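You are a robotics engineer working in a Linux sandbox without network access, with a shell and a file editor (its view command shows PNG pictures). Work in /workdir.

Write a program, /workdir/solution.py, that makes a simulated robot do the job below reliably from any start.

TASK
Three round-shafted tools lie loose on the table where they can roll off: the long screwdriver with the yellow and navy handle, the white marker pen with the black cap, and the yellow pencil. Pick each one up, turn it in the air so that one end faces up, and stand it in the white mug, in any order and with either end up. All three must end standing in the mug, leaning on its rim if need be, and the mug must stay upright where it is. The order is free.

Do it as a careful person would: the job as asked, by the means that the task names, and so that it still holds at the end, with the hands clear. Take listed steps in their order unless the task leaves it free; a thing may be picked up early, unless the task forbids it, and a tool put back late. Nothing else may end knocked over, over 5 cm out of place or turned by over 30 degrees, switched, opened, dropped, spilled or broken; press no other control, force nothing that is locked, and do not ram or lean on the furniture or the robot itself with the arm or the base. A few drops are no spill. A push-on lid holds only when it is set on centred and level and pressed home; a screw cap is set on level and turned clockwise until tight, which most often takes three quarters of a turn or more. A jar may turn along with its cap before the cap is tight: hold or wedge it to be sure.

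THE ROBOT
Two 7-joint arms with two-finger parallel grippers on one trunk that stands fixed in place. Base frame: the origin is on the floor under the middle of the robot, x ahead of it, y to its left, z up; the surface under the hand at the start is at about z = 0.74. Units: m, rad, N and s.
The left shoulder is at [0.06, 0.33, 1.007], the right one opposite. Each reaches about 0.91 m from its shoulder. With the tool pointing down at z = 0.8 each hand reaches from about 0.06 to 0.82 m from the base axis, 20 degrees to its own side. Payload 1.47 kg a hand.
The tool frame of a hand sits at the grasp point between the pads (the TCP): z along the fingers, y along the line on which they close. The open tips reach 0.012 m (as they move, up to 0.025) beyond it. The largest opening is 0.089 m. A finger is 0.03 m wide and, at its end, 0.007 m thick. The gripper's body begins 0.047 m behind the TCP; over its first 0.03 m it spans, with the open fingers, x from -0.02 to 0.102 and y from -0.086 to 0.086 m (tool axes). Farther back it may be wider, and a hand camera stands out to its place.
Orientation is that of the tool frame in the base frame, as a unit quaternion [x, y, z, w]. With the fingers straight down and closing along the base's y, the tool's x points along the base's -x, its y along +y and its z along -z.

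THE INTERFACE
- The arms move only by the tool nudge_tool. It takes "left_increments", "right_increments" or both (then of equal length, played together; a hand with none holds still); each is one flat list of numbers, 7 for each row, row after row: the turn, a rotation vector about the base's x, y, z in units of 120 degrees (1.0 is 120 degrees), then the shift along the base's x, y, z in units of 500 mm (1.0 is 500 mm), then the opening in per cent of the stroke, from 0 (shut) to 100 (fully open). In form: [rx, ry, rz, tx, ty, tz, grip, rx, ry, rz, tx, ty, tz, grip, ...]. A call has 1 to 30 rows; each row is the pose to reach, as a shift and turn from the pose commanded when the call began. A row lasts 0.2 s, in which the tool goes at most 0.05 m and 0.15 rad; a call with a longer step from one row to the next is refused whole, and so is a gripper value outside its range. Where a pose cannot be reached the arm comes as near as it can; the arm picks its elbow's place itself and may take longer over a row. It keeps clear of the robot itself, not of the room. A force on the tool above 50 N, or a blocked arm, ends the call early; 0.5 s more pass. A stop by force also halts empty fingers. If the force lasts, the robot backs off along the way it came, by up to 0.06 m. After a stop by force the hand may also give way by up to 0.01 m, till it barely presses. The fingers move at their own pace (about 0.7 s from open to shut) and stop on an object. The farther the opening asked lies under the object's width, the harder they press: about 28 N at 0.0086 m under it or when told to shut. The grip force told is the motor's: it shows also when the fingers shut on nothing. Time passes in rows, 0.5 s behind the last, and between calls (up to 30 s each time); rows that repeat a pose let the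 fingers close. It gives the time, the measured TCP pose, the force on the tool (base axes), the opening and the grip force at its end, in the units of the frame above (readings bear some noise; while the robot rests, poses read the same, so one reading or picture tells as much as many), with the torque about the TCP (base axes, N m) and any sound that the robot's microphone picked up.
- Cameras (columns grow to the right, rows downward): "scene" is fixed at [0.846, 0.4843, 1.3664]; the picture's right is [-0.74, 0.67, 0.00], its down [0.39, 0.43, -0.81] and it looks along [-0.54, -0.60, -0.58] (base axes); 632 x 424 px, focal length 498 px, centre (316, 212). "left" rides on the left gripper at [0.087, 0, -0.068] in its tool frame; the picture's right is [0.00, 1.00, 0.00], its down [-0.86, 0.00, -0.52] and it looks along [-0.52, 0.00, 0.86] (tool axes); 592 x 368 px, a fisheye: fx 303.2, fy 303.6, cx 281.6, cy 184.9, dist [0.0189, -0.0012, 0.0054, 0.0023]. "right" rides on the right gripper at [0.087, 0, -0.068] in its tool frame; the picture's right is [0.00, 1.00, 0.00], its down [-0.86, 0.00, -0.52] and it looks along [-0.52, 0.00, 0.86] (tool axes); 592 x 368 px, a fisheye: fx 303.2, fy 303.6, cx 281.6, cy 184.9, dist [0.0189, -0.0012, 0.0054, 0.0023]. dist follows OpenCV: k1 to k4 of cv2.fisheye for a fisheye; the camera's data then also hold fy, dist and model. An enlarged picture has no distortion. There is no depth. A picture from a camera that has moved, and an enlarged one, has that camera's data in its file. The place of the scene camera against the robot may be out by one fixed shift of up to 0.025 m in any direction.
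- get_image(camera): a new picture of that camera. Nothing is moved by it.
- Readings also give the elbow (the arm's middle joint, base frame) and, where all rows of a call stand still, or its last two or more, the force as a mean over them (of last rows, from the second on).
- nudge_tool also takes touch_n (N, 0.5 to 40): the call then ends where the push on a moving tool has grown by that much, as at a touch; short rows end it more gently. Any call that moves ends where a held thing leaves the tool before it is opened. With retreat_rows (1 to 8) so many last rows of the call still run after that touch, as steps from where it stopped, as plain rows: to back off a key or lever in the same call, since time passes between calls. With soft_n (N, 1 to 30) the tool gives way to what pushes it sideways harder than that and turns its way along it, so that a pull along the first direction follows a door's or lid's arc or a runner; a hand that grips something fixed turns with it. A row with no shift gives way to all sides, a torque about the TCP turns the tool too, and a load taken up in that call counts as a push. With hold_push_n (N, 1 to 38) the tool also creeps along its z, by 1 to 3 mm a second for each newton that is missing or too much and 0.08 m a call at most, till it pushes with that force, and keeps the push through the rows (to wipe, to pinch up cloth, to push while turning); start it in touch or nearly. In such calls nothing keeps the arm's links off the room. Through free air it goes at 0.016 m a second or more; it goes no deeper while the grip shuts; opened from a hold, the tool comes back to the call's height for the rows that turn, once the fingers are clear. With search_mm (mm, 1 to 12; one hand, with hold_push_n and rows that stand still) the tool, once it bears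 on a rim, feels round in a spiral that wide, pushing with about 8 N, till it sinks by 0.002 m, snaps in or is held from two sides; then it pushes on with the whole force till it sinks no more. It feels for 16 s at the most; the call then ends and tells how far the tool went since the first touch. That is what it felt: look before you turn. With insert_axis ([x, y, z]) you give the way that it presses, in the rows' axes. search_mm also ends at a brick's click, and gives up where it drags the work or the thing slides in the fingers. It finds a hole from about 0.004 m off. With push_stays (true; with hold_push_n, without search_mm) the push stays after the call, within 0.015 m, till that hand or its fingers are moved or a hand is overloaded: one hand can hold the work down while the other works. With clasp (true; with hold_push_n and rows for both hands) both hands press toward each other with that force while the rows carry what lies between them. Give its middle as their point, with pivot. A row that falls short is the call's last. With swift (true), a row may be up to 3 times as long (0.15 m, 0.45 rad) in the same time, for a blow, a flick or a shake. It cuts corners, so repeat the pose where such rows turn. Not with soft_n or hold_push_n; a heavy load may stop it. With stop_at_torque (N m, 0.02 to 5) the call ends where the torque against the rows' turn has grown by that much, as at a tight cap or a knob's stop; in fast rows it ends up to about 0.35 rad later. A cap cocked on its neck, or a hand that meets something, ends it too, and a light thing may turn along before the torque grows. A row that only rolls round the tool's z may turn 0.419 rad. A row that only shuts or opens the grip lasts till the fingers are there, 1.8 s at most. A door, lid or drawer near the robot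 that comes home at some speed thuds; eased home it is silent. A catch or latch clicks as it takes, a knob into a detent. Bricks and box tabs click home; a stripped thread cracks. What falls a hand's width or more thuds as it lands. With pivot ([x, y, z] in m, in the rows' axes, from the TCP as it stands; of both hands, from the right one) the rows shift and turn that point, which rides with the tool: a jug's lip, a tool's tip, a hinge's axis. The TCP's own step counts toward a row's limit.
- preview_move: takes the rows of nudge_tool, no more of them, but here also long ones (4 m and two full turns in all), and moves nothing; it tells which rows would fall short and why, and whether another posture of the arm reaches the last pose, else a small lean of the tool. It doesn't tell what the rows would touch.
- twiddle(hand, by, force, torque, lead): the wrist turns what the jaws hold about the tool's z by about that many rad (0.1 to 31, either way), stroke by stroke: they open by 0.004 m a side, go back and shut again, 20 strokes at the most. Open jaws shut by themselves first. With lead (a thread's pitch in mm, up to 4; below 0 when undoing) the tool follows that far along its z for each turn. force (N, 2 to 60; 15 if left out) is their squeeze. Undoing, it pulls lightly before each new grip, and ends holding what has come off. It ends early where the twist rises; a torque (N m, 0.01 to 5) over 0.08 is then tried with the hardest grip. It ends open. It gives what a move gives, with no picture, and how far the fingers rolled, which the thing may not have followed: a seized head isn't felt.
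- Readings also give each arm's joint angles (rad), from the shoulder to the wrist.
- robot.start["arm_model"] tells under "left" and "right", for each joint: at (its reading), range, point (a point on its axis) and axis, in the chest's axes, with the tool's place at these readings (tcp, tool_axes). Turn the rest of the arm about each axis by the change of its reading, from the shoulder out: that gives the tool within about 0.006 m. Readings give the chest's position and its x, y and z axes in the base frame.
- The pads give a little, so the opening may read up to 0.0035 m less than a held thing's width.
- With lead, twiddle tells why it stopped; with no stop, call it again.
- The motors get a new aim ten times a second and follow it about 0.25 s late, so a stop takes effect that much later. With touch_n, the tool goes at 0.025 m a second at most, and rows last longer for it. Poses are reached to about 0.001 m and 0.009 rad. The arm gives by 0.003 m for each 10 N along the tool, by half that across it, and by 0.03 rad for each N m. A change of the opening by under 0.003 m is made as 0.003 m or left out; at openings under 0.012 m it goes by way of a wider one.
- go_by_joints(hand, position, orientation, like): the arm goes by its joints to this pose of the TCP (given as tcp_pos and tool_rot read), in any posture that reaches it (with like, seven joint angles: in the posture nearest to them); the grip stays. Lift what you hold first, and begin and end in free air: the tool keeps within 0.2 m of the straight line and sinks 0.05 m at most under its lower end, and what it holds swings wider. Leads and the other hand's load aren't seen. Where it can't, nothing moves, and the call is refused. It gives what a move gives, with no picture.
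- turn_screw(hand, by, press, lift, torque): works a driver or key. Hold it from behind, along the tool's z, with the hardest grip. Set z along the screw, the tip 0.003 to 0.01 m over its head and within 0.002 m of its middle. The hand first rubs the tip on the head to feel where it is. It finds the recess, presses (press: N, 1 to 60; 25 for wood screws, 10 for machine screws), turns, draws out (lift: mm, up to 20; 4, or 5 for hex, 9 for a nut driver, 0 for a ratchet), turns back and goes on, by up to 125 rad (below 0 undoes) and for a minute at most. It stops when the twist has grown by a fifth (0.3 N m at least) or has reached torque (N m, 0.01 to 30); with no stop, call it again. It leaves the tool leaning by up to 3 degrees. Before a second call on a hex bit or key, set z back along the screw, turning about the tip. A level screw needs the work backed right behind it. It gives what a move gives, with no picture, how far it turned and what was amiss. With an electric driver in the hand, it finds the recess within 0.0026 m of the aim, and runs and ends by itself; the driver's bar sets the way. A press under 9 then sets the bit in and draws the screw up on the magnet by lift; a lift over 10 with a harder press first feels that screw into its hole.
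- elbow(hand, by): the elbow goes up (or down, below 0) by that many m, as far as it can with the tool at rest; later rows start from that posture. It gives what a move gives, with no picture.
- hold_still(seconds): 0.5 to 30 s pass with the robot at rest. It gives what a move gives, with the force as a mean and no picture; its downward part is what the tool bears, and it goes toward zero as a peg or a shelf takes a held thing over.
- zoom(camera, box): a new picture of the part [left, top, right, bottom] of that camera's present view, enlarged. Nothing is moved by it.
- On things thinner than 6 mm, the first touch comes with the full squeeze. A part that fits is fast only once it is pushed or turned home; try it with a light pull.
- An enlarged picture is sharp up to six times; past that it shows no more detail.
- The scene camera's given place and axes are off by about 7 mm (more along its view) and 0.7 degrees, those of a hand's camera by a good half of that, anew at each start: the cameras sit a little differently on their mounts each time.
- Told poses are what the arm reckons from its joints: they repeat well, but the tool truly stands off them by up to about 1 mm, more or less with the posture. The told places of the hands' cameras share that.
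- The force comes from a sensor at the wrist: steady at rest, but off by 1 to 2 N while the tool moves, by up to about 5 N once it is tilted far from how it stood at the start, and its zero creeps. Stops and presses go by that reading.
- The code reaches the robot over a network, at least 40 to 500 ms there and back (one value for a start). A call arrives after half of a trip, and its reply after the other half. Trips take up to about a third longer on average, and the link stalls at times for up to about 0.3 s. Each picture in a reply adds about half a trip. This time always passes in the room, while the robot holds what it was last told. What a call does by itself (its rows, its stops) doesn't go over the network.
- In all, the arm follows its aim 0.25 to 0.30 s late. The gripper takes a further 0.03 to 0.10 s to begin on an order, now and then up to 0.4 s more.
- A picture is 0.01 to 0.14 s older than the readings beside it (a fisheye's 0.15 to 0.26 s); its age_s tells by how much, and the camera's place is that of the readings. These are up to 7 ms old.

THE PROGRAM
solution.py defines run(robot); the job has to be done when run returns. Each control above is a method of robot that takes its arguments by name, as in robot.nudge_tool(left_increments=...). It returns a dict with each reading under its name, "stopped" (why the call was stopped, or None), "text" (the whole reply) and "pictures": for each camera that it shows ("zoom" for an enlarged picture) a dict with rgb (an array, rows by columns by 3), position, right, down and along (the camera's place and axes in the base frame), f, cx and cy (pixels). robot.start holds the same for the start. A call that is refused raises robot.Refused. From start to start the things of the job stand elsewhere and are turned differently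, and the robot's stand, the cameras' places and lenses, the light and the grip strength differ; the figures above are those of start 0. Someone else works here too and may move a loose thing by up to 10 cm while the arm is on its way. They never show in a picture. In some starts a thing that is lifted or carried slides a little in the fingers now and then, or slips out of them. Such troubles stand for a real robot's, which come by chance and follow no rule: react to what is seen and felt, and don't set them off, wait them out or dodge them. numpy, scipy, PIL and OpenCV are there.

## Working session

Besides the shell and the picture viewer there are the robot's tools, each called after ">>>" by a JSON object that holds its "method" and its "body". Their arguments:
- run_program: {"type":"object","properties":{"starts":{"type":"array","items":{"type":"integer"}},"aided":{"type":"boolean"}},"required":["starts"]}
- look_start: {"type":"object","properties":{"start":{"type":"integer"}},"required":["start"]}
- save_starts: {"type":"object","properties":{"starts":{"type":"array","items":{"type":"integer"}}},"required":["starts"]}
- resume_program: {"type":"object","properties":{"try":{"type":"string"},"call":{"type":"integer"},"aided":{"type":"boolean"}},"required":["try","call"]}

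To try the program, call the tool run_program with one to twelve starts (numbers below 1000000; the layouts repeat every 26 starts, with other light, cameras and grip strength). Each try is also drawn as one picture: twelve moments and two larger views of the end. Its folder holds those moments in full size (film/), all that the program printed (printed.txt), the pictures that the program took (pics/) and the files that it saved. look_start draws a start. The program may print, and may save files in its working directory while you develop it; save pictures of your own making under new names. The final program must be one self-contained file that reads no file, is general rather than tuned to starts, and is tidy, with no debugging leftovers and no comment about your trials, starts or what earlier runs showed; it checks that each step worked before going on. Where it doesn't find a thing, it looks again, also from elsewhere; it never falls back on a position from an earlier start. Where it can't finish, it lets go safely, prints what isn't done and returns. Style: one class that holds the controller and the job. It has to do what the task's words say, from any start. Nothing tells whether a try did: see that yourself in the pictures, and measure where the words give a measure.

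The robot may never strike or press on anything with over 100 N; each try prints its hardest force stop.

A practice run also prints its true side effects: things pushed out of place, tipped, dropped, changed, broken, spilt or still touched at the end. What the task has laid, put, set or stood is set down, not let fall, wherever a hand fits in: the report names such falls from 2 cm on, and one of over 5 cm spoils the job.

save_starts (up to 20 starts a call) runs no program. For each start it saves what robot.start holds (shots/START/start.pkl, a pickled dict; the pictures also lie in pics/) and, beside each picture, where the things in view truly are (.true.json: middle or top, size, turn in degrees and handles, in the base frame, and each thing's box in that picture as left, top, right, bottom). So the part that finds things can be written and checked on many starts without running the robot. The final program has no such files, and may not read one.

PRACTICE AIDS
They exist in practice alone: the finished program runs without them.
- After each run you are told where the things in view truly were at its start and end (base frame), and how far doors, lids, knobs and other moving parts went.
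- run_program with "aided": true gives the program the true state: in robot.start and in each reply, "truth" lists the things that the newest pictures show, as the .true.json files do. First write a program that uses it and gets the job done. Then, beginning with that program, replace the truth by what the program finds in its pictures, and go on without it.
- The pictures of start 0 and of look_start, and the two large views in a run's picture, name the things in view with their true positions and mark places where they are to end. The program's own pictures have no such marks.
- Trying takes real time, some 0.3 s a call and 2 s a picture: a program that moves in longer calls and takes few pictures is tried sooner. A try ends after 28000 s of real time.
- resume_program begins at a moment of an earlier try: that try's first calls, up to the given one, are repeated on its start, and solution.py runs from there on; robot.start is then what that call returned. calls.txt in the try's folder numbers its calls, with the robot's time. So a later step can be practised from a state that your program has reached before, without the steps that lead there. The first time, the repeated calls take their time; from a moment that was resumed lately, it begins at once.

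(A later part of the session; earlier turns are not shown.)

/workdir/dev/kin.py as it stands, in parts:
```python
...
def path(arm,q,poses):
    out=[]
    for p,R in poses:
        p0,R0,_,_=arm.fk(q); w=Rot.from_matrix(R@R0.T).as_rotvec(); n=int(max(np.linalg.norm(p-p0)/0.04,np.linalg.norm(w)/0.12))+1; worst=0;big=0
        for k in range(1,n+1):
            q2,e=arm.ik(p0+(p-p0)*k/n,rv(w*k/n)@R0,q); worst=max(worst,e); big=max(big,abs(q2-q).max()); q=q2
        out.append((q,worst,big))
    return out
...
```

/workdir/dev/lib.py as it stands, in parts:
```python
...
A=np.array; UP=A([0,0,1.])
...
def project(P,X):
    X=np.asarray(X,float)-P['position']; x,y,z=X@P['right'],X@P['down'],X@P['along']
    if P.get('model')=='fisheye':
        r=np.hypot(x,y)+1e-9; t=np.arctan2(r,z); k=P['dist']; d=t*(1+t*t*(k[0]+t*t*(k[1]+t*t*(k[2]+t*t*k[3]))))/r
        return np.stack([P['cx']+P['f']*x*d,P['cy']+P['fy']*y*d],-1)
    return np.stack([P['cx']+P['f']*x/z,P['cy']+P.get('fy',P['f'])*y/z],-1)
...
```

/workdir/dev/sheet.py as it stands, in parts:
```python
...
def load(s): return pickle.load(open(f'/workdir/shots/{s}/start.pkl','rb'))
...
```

View /workdir/dev/o.png

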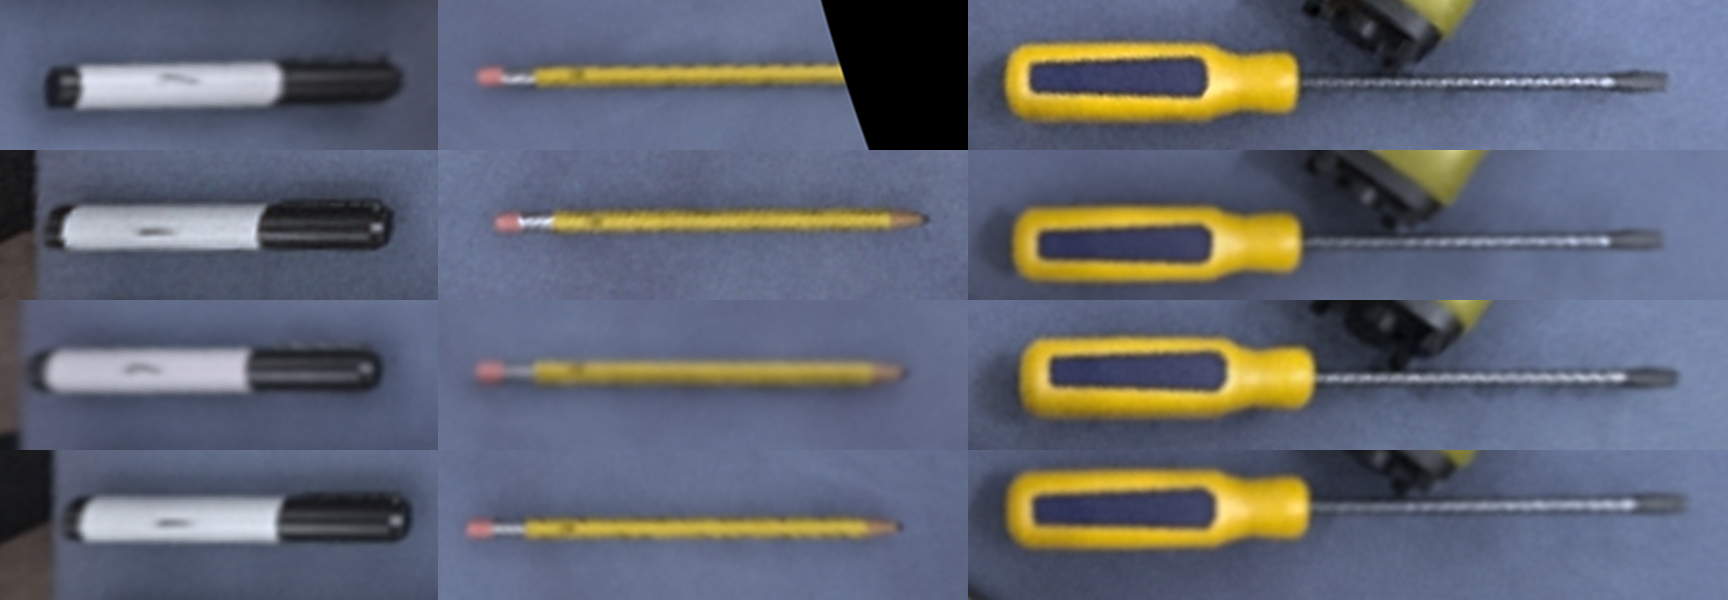

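```bash
cd /workdir; ls; wc -l dev/*.py; cat dev/kin.py; cat dev/lib.py
```

```text
dev
pics
runs
shots
solution.py
start0
    7 dev/cat.py
   55 dev/kin.py
   55 dev/lib.py
   11 dev/mont.py
   14 dev/sheet.py
   15 dev/t1.py
   10 dev/t2.py
   48 dev/t3.py
   16 dev/t4.py
  231 total
import numpy as np
from scipy.spatial.transform import Rotation as Rot
def rv(v):
    v=np.asarray(v,float); a=np.linalg.norm(v)
    if a<1e-12: return np.eye(3)
    x,y,z=v/a; K=np.array([[0,-z,y],[z,0,-x],[-y,x,0]])
    return np.eye(3)+np.sin(a)*K+(1-np.cos(a))*K@K
class Arm:
    def __init__(s,start,side):
        m=start['arm_model'][side]; C=np.array(start['chest axes']).T; c=np.array(start['chest position'])
        s.at=np.array(m['at']); s.rng=np.array(m['range']); s.pt=np.array(m['point'])@C.T+c
        s.ax=np.array(m['axis'])@C.T; s.ax/=np.linalg.norm(s.ax,axis=1)[:,None]
        s.tcp=C@np.array(m['tcp'])+c; s.R=C@np.array(m['tool_axes']).T
    def fk(s,q):
        R=np.eye(3); t=np.zeros(3); P=[];A=[]
        for i in range(7):
            P.append(R@s.pt[i]+t); A.append(R@s.ax[i])
            Q=rv(s.ax[i]*(q[i]-s.at[i])); t=t+R@(s.pt[i]-Q@s.pt[i]); R=R@Q
        return R@s.tcp+t,R@s.R,np.array(P),np.array(A)
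    def ik(s,p,R,q,it=80,m=0.1):
        q=np.array(q,float)
        for _ in range(it):
            p0,R0,P,A=s.fk(q); e=np.r_[p-p0,0.3*Rot.from_matrix(R@R0.T).as_rotvec()]
            if np.linalg.norm(e)<3e-4: break
            J=np.vstack([np.cross(A,p0-P).T,0.3*A.T])
            dq=J.T@np.linalg.solve(J@J.T+4e-4*np.eye(6),e); dq*=min(1,0.3/abs(dq).max())
            q=np.clip(q+dq,s.rng[:,0]+m,s.rng[:,1]-m)
        return q,np.linalg.norm(e)
def frame(x,z):
    z=np.array(z,float); z/=np.linalg.norm(z); x=np.array(x,float); x-=z*(x@z); x/=np.linalg.norm(x)
    return np.c_[x,np.cross(z,x),z]
def path(arm,q,poses):
    out=[]
    for p,R in poses:
        p0,R0,_,_=arm.fk(q); w=Rot.from_matrix(R@R0.T).as_rotvec(); n=int(max(np.linalg.norm(p-p0)/0.04,np.linalg.norm(w)/0.12))+1; worst=0;big=0
        for k in range(1,n+1):
            q2,e=arm.ik(p0+(p-p0)*k/n,rv(w*k/n)@R0,q); worst=max(worst,e); big=max(big,abs(q2-q).max()); q=q2
        out.append((q,worst,big))
    return out
def nice_ik(arm,p,R,q,it=150,m=0.12):
    q=np.array(q,float); W=np.array([0,0,1.,0,0.1,0,0.05])
    for k in range(it):
        p0,R0,P,A=arm.fk(q); e=np.r_[p-p0,0.3*Rot.from_matrix(R@R0.T).as_rotvec()]
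        J=np.vstack([np.cross(A,p0-P).T,0.3*A.T]); Ji=J.T@np.linalg.inv(J@J.T+2e-4*np.eye(6))
        n=np.linalg.svd(J)[2][-1]
        dq=Ji@e-(0.3*n*(n@(W*q)) if k<it-20 else 0); dq*=min(1,0.25/max(1e-9,abs(dq).max()))
        q=np.clip(q+dq,arm.rng[:,0]+m,arm.rng[:,1]-m)
    return q,np.linalg.norm(e)
def best_ik(arm,p,R,cost=None):
    out=[]; az=np.arctan2(p[1]-arm.pt[0][1],p[0]-arm.pt[0][0])*arm.ax[0][2]
    for q5,q6 in((0,1),(0,-0.5),(1.5,0.6),(-1.5,0.6)):
        for q7 in(-2,0,2):
            q,e=nice_ik(arm,p,R,[az,0.5,0,1.7,q5,q6,q7])
            if e<1e-3: out.append(q)
    return sorted(out,key=cost or (lambda q:q[2]**2+0.1*q[4]**2+0.05*q[6]**2))
import numpy as np, cv2, pickle
from scipy.spatial.transform import Rotation as Rot
from kin import *
A=np.array; UP=A([0,0,1.])
np.set_printoptions(precision=4,suppress=True,linewidth=170)
class Bot:
    def __init__(s,robot):
        s.r=robot; s.st=robot.start; s.cmd={}; s.grip={}; s.T={}; s.n=0
        for h in ('left','right'):
            s.cmd[h]=s.pose(h); s.grip[h]=min(100,s.st[h+'_gripper_width']/0.089*100) if s.st[h+'_grip_force']<3 else 0
        s.note(s.st)
    def note(s,r):
        if 'left_tcp_pos' in r: s.st=r
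        t=r.get('truth')
        if t:
            if isinstance(t,dict): t=t.get('things',t)
            for a in t: s.T[a['name']]=a
    def pose(s,h): return A(s.st[h+'_tcp_pos']),Rot.from_quat(s.st[h+'_tool_rot']).as_matrix()
    def move(s,h,p=None,R=None,g=None,step=0.04,turn=0.13,hold=0,**kw):
        p0,R0=s.cmd[h]; p=p0 if p is None else A(p,float); R=R0 if R is None else R
        if g is not None: s.grip[h]=g
        w=Rot.from_matrix(R@R0.T).as_rotvec(); n=int(max(np.linalg.norm(p-p0)/step,np.linalg.norm(w)/turn))+1
        P=[(p0+(p-p0)*k/n,rv(w*k/n)@R0) for k in range(1,n+1)]+[(p,R)]*hold
        for i in range(0,len(P),30):
            pb,Rb=s.cmd[h]; rows=[]
            for pp,RR in P[i:i+30]: rows+=[*(Rot.from_matrix(RR@Rb.T).as_rotvec()/np.radians(120)),*((pp-pb)/0.5),s.grip[h]]
            r=s.r.nudge_tool(**{h+'_increments':[float(x) for x in rows]},**kw); s.note(r)
            s.cmd[h]=P[i:i+30][-1]
            if r['stopped']:
                s.cmd[h]=s.pose(h); break
        pm,Rm=s.pose(h)
        print(h,'t',s.st['time'],'to',p,'err',pm-p,round(np.linalg.norm(Rot.from_matrix(Rm@R.T).as_rotvec()),4),'F',s.st[h+'_wrist_force'],'T',s.st[h+'_torque'],'w',s.st[h+'_gripper_width'],s.st[h+'_grip_force'],'q',s.st[h+'_joint angles'],r['stopped'],list(r['pictures']) if r.get('pictures') else '')
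        return r
    def pic(s,cam,tag,box=None):
        r=s.r.get_image(camera=cam) if box is None else s.r.zoom(camera=cam,box=[int(b) for b in box]); s.note(r)
        P=list(r['pictures'].values())[0]
        pickle.dump(dict(pic=P,st={k:v for k,v in s.st.items() if k not in('pictures','truth')},T=dict(s.T)),open(f'{tag}.pkl','wb'))
        cv2.imwrite(f'{tag}.png',P['rgb'][:,:,::-1]); return P
    def show(s,*names):
        for n,t in s.T.items():
            if any(k in n for k in names): print('   ',{k:v for k,v in t.items() if k not in('box','size')})
def project(P,X):
    X=np.asarray(X,float)-P['position']; x,y,z=X@P['right'],X@P['down'],X@P['along']
    if P.get('model')=='fisheye':
        r=np.hypot(x,y)+1e-9; t=np.arctan2(r,z); k=P['dist']; d=t*(1+t*t*(k[0]+t*t*(k[1]+t*t*(k[2]+t*t*k[3]))))/r
        return np.stack([P['cx']+P['f']*x*d,P['cy']+P['fy']*y*d],-1)
    return np.stack([P['cx']+P['f']*x/z,P['cy']+P.get('fy',P['f'])*y/z],-1)
def boxat(P,X,w,asp=0.66):
    u,v=project(P,X); return [u-w/2,v-w*asp/2,u+w/2,v+w*asp/2]
def joints(b,h,p,R,like=None):
    arm=Arm(b.r.start if 'arm_model' in b.r.start else pickle.load(open('/workdir/shots/0/start.pkl','rb')),h); q=best_ik(arm,A(p,float),R)[0] if like is None else like
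    t=b.st['time']
    r=b.r.go_by_joints(hand=h,position=[float(a) for a in p],orientation=[float(a) for a in Rot.from_matrix(R).as_quat()],like=[float(a) for a in q]); b.note(r); b.cmd[h]=(A(p,float),R)
    pm,Rm=b.pose(h); print('JOINTS',h,'dt',round(b.st['time']-t,1),'want',q,'got',b.st[h+'_joint angles'],'err',pm-p,'w',b.st[h+'_gripper_width'],r['stopped'],'wrist',arm.fk(q)[2][5])
    return r
```

```bash
cd /workdir; cat dev/t3.py; cat solution.py; cat dev/sheet.py; cat dev/t2.py
```

```text
import sys,time; sys.path.insert(0,'/workdir/dev')
from lib import *
from scipy.optimize import least_squares
def balanced(P):
    im=P['rgb'].astype(np.float32)+1; f=im.reshape(-1,3)
    blue=f[(f[:,2]>1.12*f[:,0])&(f[:,2]>60)]
    return im/np.median(blue,0)
def cloth(im):
    l=np.log(cv2.GaussianBlur(im,(0,0),1.0)+1e-3)
    return (abs(l[...,2]-l[...,0])<0.17)&(abs(l[...,1]-(l[...,0]+l[...,2])/2)<0.1)&(abs(l[...,1]+0.15)<0.6)
res=0.0016
xs=np.arange(0.25,1.0,res); ys=np.arange(-0.7,0.5,res)
G=np.stack([*np.meshgrid(xs,ys,indexing='ij'),np.full((len(xs),len(ys)),0.74)],-1)
def run(s,show=False):
    D=pickle.load(open(f'/workdir/runs/007_start{s}/survey.pkl','rb')); V=D['V']; tex=[]; ok=[]; t0=time.time()
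    for h,P,_ in V:
        im=balanced(P); uv=project(P,G).astype(np.float32)
        m=cv2.remap(cv2.erode(cloth(im).astype(np.uint8),np.ones((5,5))),uv[...,0],uv[...,1],cv2.INTER_NEAREST).astype(np.float32)
        m*=np.linalg.norm(G-P['position'],axis=-1)<1.7*(P['position'][2]-0.74)
        g=np.log(cv2.remap(im.mean(-1),uv[...,0],uv[...,1],cv2.INTER_LINEAR)+1e-3)
        bl=lambda s_: cv2.GaussianBlur(g*m,(0,0),s_)/(cv2.GaussianBlur(m,(0,0),s_)+1e-6)
        tex.append(np.clip((bl(1.2)-bl(5))*m,-0.03,0.03)); ok.append(cv2.blur(m,(45,45))>0.9)
    if show: cv2.imwrite('/workdir/dev/o.png',np.vstack([np.hstack([tex[i],tex[j]]) for i,j in((1,2),(3,4))])*4000+128)
    M=[]; W,S=22,12
    for i in range(len(V)):
        for j in range(i):
            for r in range(W+S,len(xs)-W-S,24):
                for c in range(W+S,len(ys)-W-S,24):
                    if not(ok[i][r,c] and ok[j][r,c]): continue
                    n=cv2.matchTemplate(tex[j][r-W-S:r+W+S+1,c-W-S:c+W+S+1],tex[i][r-W:r+W+1,c-W:c+W+1],cv2.TM_CCOEFF_NORMED)
                    a,b=np.unravel_index(n.argmax(),n.shape)
                    if not(0<a<2*S and 0<b<2*S) or n[a,b]<0.45: continue
                    sub=lambda u,v,w:(u-w)/(2*(u-2*v+w))
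                    d=A([a-S+sub(*n[a-1:a+2,b]),b-S+sub(*n[a,b-1:b+2]),0])*res
                    M.append((i,j,G[r,c],G[r,c]+d,n[a,b]))
    I=A([m[0] for m in M]);J=A([m[1] for m in M]);Xi=A([m[2] for m in M]);Xj=A([m[3] for m in M])
    C=A([P['position'] for _,P,_ in V]); Rt=A([t[1] for _,_,t in V]); H=A([h=='right' for h,_,_ in V])*1
    def land(x,I,X):
        c=x[:12].reshape(2,2,3)[H[I]]; w=np.einsum('nij,nj->ni',Rt[I],c[:,1]); o=C[I]+np.einsum('nij,nj->ni',Rt[I],c[:,0])
        d=X-C[I]; d=d+np.cross(w,d); return (o+d*((0.74+x[12]-o[:,2])/d[:,2])[:,None])[:,:2]
    pri=np.r_[[.004]*3,[.008]*3,[.004]*3,[.008]*3,.02]
    f=lambda x: np.r_[((land(x,I,Xi)-land(x,J,Xj))/0.001).ravel(),x/pri]
    x=least_squares(f,np.zeros(13),loss='soft_l1',x_scale=pri).x
    x=least_squares(f,x,loss='cauchy',x_scale=pri).x
    r=f(x)[:-13]
    print(s,len(M),'ncc',np.round(np.median([m[4] for m in M]),2),'res0',np.round(np.median(abs(f(x*0)[:-13])),2),'res',np.round(np.median(abs(r)),2),np.round(x*1000,1),round(time.time()-t0,1))
if __name__=='__main__':
    for s in (0,1,3,5,6,9,11,13,14,18,21,23): run(s,s==6)
import sys; sys.path.insert(0,'/workdir/dev')
from lib import *
def att(psi,z):
    z=A(z,float); z/=np.linalg.norm(z); ax=np.cross(-UP,z); s=np.linalg.norm(ax)
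    return rv(ax/max(s,1e-9)*np.arctan2(s,-z[2]))@frame([np.cos(psi),np.sin(psi),0],-UP)
def run(robot):
    b=Bot(robot); V=[(h,robot.start['pictures'][h],b.pose(h)) for h in ('left','right')]
    for h,s in (('right',-1),('left',1)):
        for p,psi,z in (([0.45,0.22*s,1.02],-s*np.pi/2,[0,-0.8*s,-1]),([0.68,0.2*s,1.0],-s*0.2,[0.6,0,-1]),([0.5,0.2*s,1.0],-s*0.2,[0,0,-1])):
            b.move(h,p,att(psi,z),hold=2)
            r=robot.get_image(camera=h); b.note(r); V.append((h,r['pictures'][h],b.pose(h)))
        b.move(h,[0.36,0.42*s,1.03])
    pickle.dump(dict(V=V,T=b.T),open('survey.pkl','wb'))
import pickle,json,numpy as np,cv2,sys
def load(s): return pickle.load(open(f'/workdir/shots/{s}/start.pkl','rb'))
def truth(s):
    T={}
    for c in ('scene','left','right'):
        for t in json.load(open(f'/workdir/shots/{s}/pics/000_{c}.true.json'))['things']: T[t['name']]=t
    return T
if __name__=='__main__':
    for s in range(26):
        T=truth(s); d=load(s)
        print(s,d['left_tcp_pos'],d['right_tcp_pos'],np.round(d['scene']['position'],2) if 'scene' in d else np.round(d['pictures']['scene']['position'],2))
        for n,t in T.items():
            if 'stapler ' in n: continue
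            print('    ',n,t.get('centre'),t.get('size'),t.get('yaw'),t.get('foot_top_z'))
import sys; sys.path.insert(0,'/workdir/dev')
from lib import *
D=pickle.load(open(f'/workdir/runs/007_start{sys.argv[1]}/survey.pkl','rb'))
xs=np.arange(0.25,0.95,0.0016); ys=np.arange(-0.5,0.4,0.0016)
G=np.stack([*np.meshgrid(xs,ys,indexing='ij'),np.full((len(xs),len(ys)),0.74)],-1)
ims=[]
for h,P,_ in D['V']:
    uv=project(P,G).astype(np.float32); ims.append(cv2.remap(P['rgb'],uv[...,0],uv[...,1],cv2.INTER_LINEAR)[:,:,::-1])
ims.append(ims[0]*0)
cv2.imwrite('/workdir/dev/o.png',np.vstack([np.hstack(ims[i:i+3]) for i in (0,3,6)]))
```

View /workdir/start0/pics/000_scene.png

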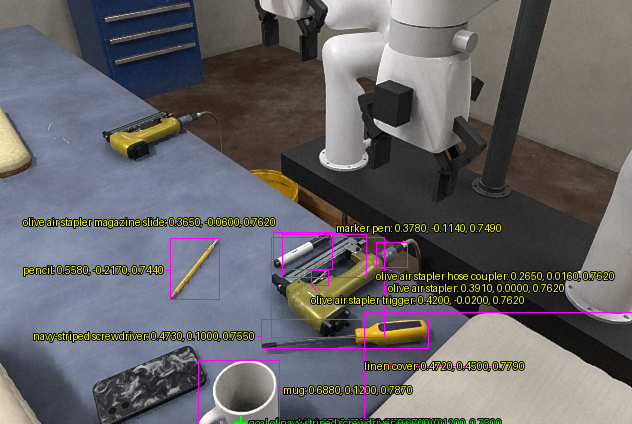

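```bash
cd /workdir; python3 dev/t2.py 6; python3 - <<'E'
import pickle,cv2,numpy as np
D=pickle.load(open('/workdir/runs/007_start6/survey.pkl','rb'))
ims=[P['rgb'][:,:,::-1] for h,P,_ in D['V']]; ims.append(ims[0]*0)
cv2.imwrite('/workdir/dev/o2.png',np.vstack([np.hstack(ims[i:i+3]) for i in (0,3,6)]))
for n,t in D['T'].items(): print(n,{k:v for k,v in t.items() if k not in('box','name')})
print(D['V'][0][1].keys())
E
```

```text
marker pen {'centre': [0.41, -0.165, 0.749], 'size': [0.135, 0.02, 0.018], 'yaw': 0.0, 'tilt': 0, 'foot_top_z': [0.74, 0.758]}
mug {'centre': [0.83, 0.071, 0.787], 'size': [0.116, 0.078, 0.095], 'yaw': 18.0, 'tilt': 0, 'foot_top_z': [0.74, 0.835], 'handles': [[0.881, 0.088, 0.795]]}
pencil {'centre': [0.778, -0.256, 0.744], 'size': [0.172, 0.008, 0.008], 'yaw': 30.0, 'tilt': 0, 'foot_top_z': [0.74, 0.748]}
navy-striped screwdriver {'centre': [0.523, 0.05, 0.755], 'size': [0.264, 0.03, 0.03], 'yaw': -34.0, 'tilt': 0, 'foot_top_z': [0.74, 0.77]}
olive air stapler magazine slide {'centre': [0.415, -0.11, 0.762], 'handles': [[0.344, -0.103, 0.762]], 'moves': 'slides', 'axis': [-1.0, -0.02, 0.0], 'now': 0.0, 'shut_open': [0.0, 0.11]}
olive air stapler trigger {'centre': [0.47, -0.07, 0.762], 'moves': 'turns', 'axis': [0.0, 0.0, -1.0], 'pivot': [0.491, -0.066, 0.762], 'now': -0.0, 'shut_open': [0.0, 14.0]}
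olive air stapler {'centre': [0.441, -0.05, 0.762], 'size': [0.163, 0.044, 0.215], 'yaw': -89.0, 'tilt': 90, 'foot_top_z': [0.74, 0.784]}
olive air stapler hose coupler {'centre': [0.315, -0.034, 0.762], 'size': [0.027, 0.027, 0.074], 'yaw': -89.0, 'tilt': 90, 'foot_top_z': [0.748, 0.775]}
linen cover {'centre': [0.522, 0.4, 0.779], 'corners': [[0.752, 0.2, 0.749], [0.73, 0.622, 0.749], [0.284, 0.601, 0.753], [0.302, 0.177, 0.752]], 'top_z': 0.798, 'own_corners': [[0.291, 0.607, 0.751], [0.313, 0.17, 0.75], [0.747, 0.2, 0.742], [0.725, 0.622, 0.742]], 'lies_open': 0.82}
linen tie {'centre': [0.273, 0.283, 0.696], 'corners': [[0.3, 0.269, 0.763], [0.299, 0.302, 0.762], [0.265, 0.298, 0.683], [0.269, 0.266, 0.675]], 'top_z': 0.763, 'own_corners': [[0.268, 0.297, 0.619], [0.271, 0.265, 0.62], [0.3, 0.269, 0.763], [0.299, 0.302, 0.762]], 'lies_open': 0.28}
mobile phone {'centre': [0.793, -0.083, 0.745], 'size': [0.08, 0.152, 0.01], 'yaw': -102.0, 'tilt': 0, 'foot_top_z': [0.74, 0.75]}
spare seat pad {'centre': [0.522, 0.4, 0.747], 'size': [0.45, 0.455, 0.015], 'yaw': -87.0, 'tilt': 0, 'foot_top_z': [0.74, 0.755]}
backing strip {'centre': [0.28, 0.365, 0.715], 'corners': [[0.305, 0.179, 0.751], [0.285, 0.553, 0.74], [0.251, 0.551, 0.679], [0.295, 0.178, 0.694]], 'top_z': 0.751, 'own_corners': [[0.251, 0.551, 0.679], [0.296, 0.178, 0.67], [0.305, 0.179, 0.751], [0.285, 0.553, 0.751]], 'lies_open': 0.44}
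dict_keys(['position', 'right', 'down', 'along', 'f', 'cx', 'cy', 'fy', 'dist', 'model', 'age_s', 'rgb'])
```

View /workdir/dev/o2.png

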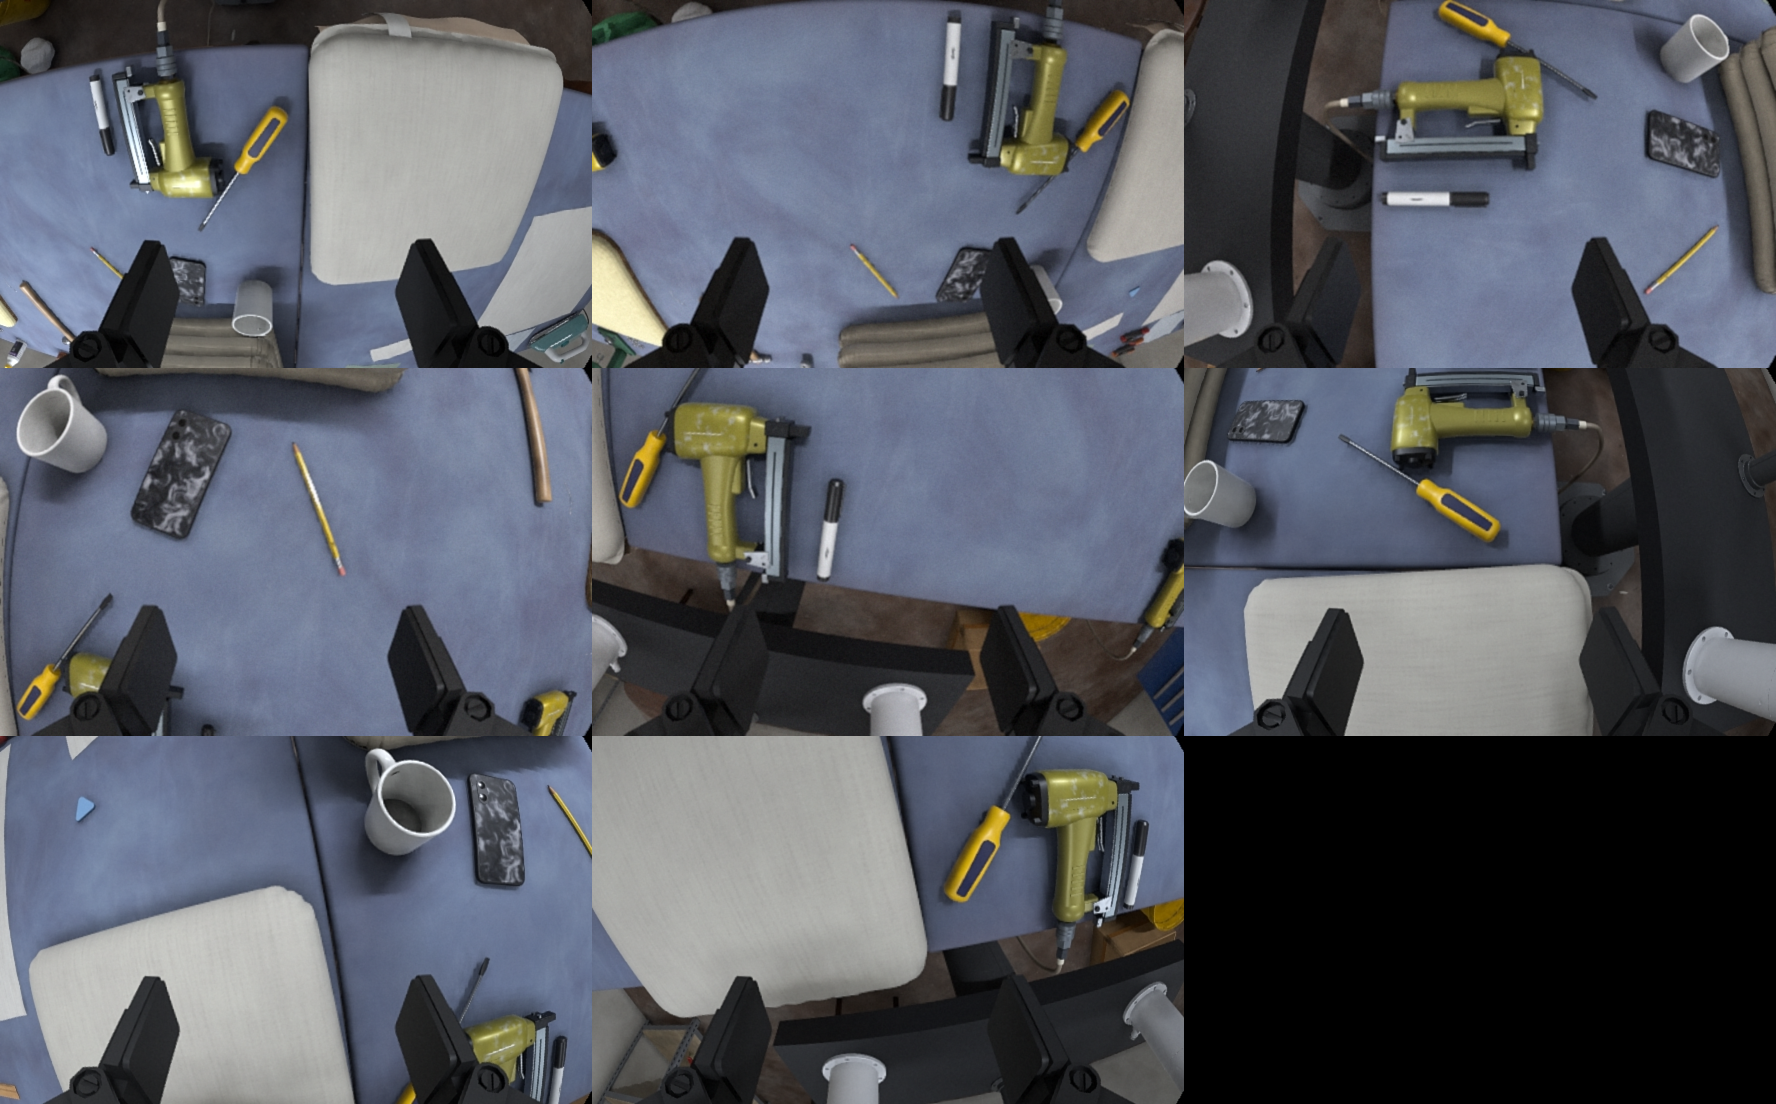

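```bash
cd /workdir; cat > dev/t5.py <<'E'
import sys; sys.path.insert(0,'/workdir/dev')
from lib import *
def table_colour(rgb):
    l=np.log(cv2.GaussianBlur(rgb.astype(np.float32),(0,0),2)+4)[::3,::3].reshape(-1,3)
    c=l[:,2]-l[:,0]; ok=(l[:,1]>np.log(45))&(c>0.06)
    return np.median(l[ok],0)
acc={}
for s in (0,1,3,5,6,9,11,13,14,18,21,23):
    D=pickle.load(open(f'/workdir/runs/007_start{s}/survey.pkl','rb')); T=D['T']
    row=[]
    for k,(h,P,_) in enumerate(D['V']):
        t=table_colour(P['rgb']); l=np.log(P['rgb'].astype(np.float32)+4)-t
        row.append('%.2f/%d'%(t[2]-t[0],np.exp(t[1])))
        def patch(name,along,key,n=5,q=25):
            a=T[name]; y=np.radians(a['yaw']); X=A(a['centre'])+along*A([np.cos(y),np.sin(y),0])
            if (X-P['position'])@P['along']<0.1: return
            u,v=project(P,X).round().astype(int)
            if not(15<u<577 and 15<v<225): return
            p=l[v-n-4:v+n+5,u-n-4:u+n+5].reshape(-1,3); return p[np.argsort(-key(p))[:q]].mean(0)
        for nm,args in dict(pencil=('pencil',0,lambda p:p[:,0]-p[:,2]),handle=('navy-striped screwdriver',-0.085,lambda p:p[:,0]-p[:,2],9,80),barrel=('marker pen',-0.025,lambda p:p[:,1],5,80),cap=('marker pen',0.04,lambda p:-p[:,1],5,80),olive=('olive air stapler',-0.03,lambda p:p[:,0]-p[:,2],14,120),cushion=('linen cover',0,lambda p:p[:,1],5,300)).items():
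            if args[0] in T:
                c=patch(*args)
                if c is not None: acc.setdefault(nm,[]).append([c[0]-c[2],c[0]-c[1],c[1],(c[0]+c[1])/2-c[2]])
    print(s,' '.join(row))
for n,a in acc.items(): print(n,len(a),*[np.round(np.percentile(A(a)[:,i],[3,25,50,75,97]),2) for i in range(3)])
E
python3 dev/t5.py
```

```text
Traceback (most recent call last):
  File "/workdir/dev/t5.py", line 22, in <module>
    c=patch(*args)
  File "/workdir/dev/t5.py", line 15, in patch
    a=T[name]; y=np.radians(a['yaw']); X=A(a['centre'])+along*A([np.cos(y),np.sin(y),0])
                            ~^^^^^^^
KeyError: 'yaw'
```

```bash
cd /workdir; sed -i "s/a\['yaw'\]/a.get('yaw',0)/" dev/t5.py; python3 dev/t5.py
```

```text
0 0.21/118 0.28/141 0.28/115 0.28/121 0.29/114 0.20/109 0.21/112 0.20/104
1 0.18/114 0.22/125 0.23/121 0.22/108 0.23/107 0.17/94 0.18/95 0.17/92
3 0.14/133 0.10/133 0.11/125 0.10/115 0.11/124 0.14/109 0.15/111 0.14/93
5 0.36/113 0.26/123 0.26/112 0.27/116 0.27/112 0.31/89 0.36/110 0.34/102
6 0.28/115 0.27/124 0.25/117 0.27/124 0.28/118 0.29/98 0.31/114 0.28/97
9 0.16/116 0.18/134 0.19/114 0.19/111 0.19/115 0.14/94 0.16/103 0.13/87
11 0.22/104 0.18/95 0.18/95 0.18/88 0.18/92 0.20/89 0.22/91 0.20/83
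13 0.25/123 0.30/134 0.29/116 0.31/135 0.31/129 0.21/95 0.26/127 0.25/104
14 0.25/142 0.09/149 0.10/159 0.10/146 0.10/128 0.21/102 0.26/120 0.25/105
18 0.21/122 0.25/126 0.26/113 0.26/120 0.26/134 0.20/113 0.21/118 0.21/107
21 0.23/100 0.31/114 0.30/110 0.30/110 0.31/106 0.23/89 0.25/90 0.23/77
23 0.23/118 0.19/132 0.21/113 0.20/109 0.20/109 0.22/90 0.24/106 0.21/83
pencil 19 [0.81 1.04 1.18 1.34 1.41] [0.17 0.19 0.21 0.22 0.23] [0.17 0.25 0.29 0.38 0.45]
handle 60 [2.01 2.37 2.53 2.69 3.16] [0.27 0.29 0.3  0.32 0.32] [-0.29 -0.03  0.23  0.42  0.58]
barrel 66 [0.19 0.21 0.23 0.24 0.25] [0.04 0.06 0.07 0.07 0.08] [0.49 0.57 0.6  0.71 0.87]
cap 68 [0.01 0.1  0.15 0.18 0.24] [-0.02  0.03  0.05  0.07  0.09] [-1.46 -1.33 -1.24 -1.14 -0.98]
olive 72 [0.92 0.96 0.99 1.01 1.05] [0.11 0.12 0.13 0.13 0.14] [-0.27 -0.19 -0.1  -0.02  0.16]
cushion 30 [0.3  0.3  0.31 0.32 0.32] [0.08 0.09 0.09 0.1  0.1 ] [0.38 0.45 0.51 0.61 0.72]
```

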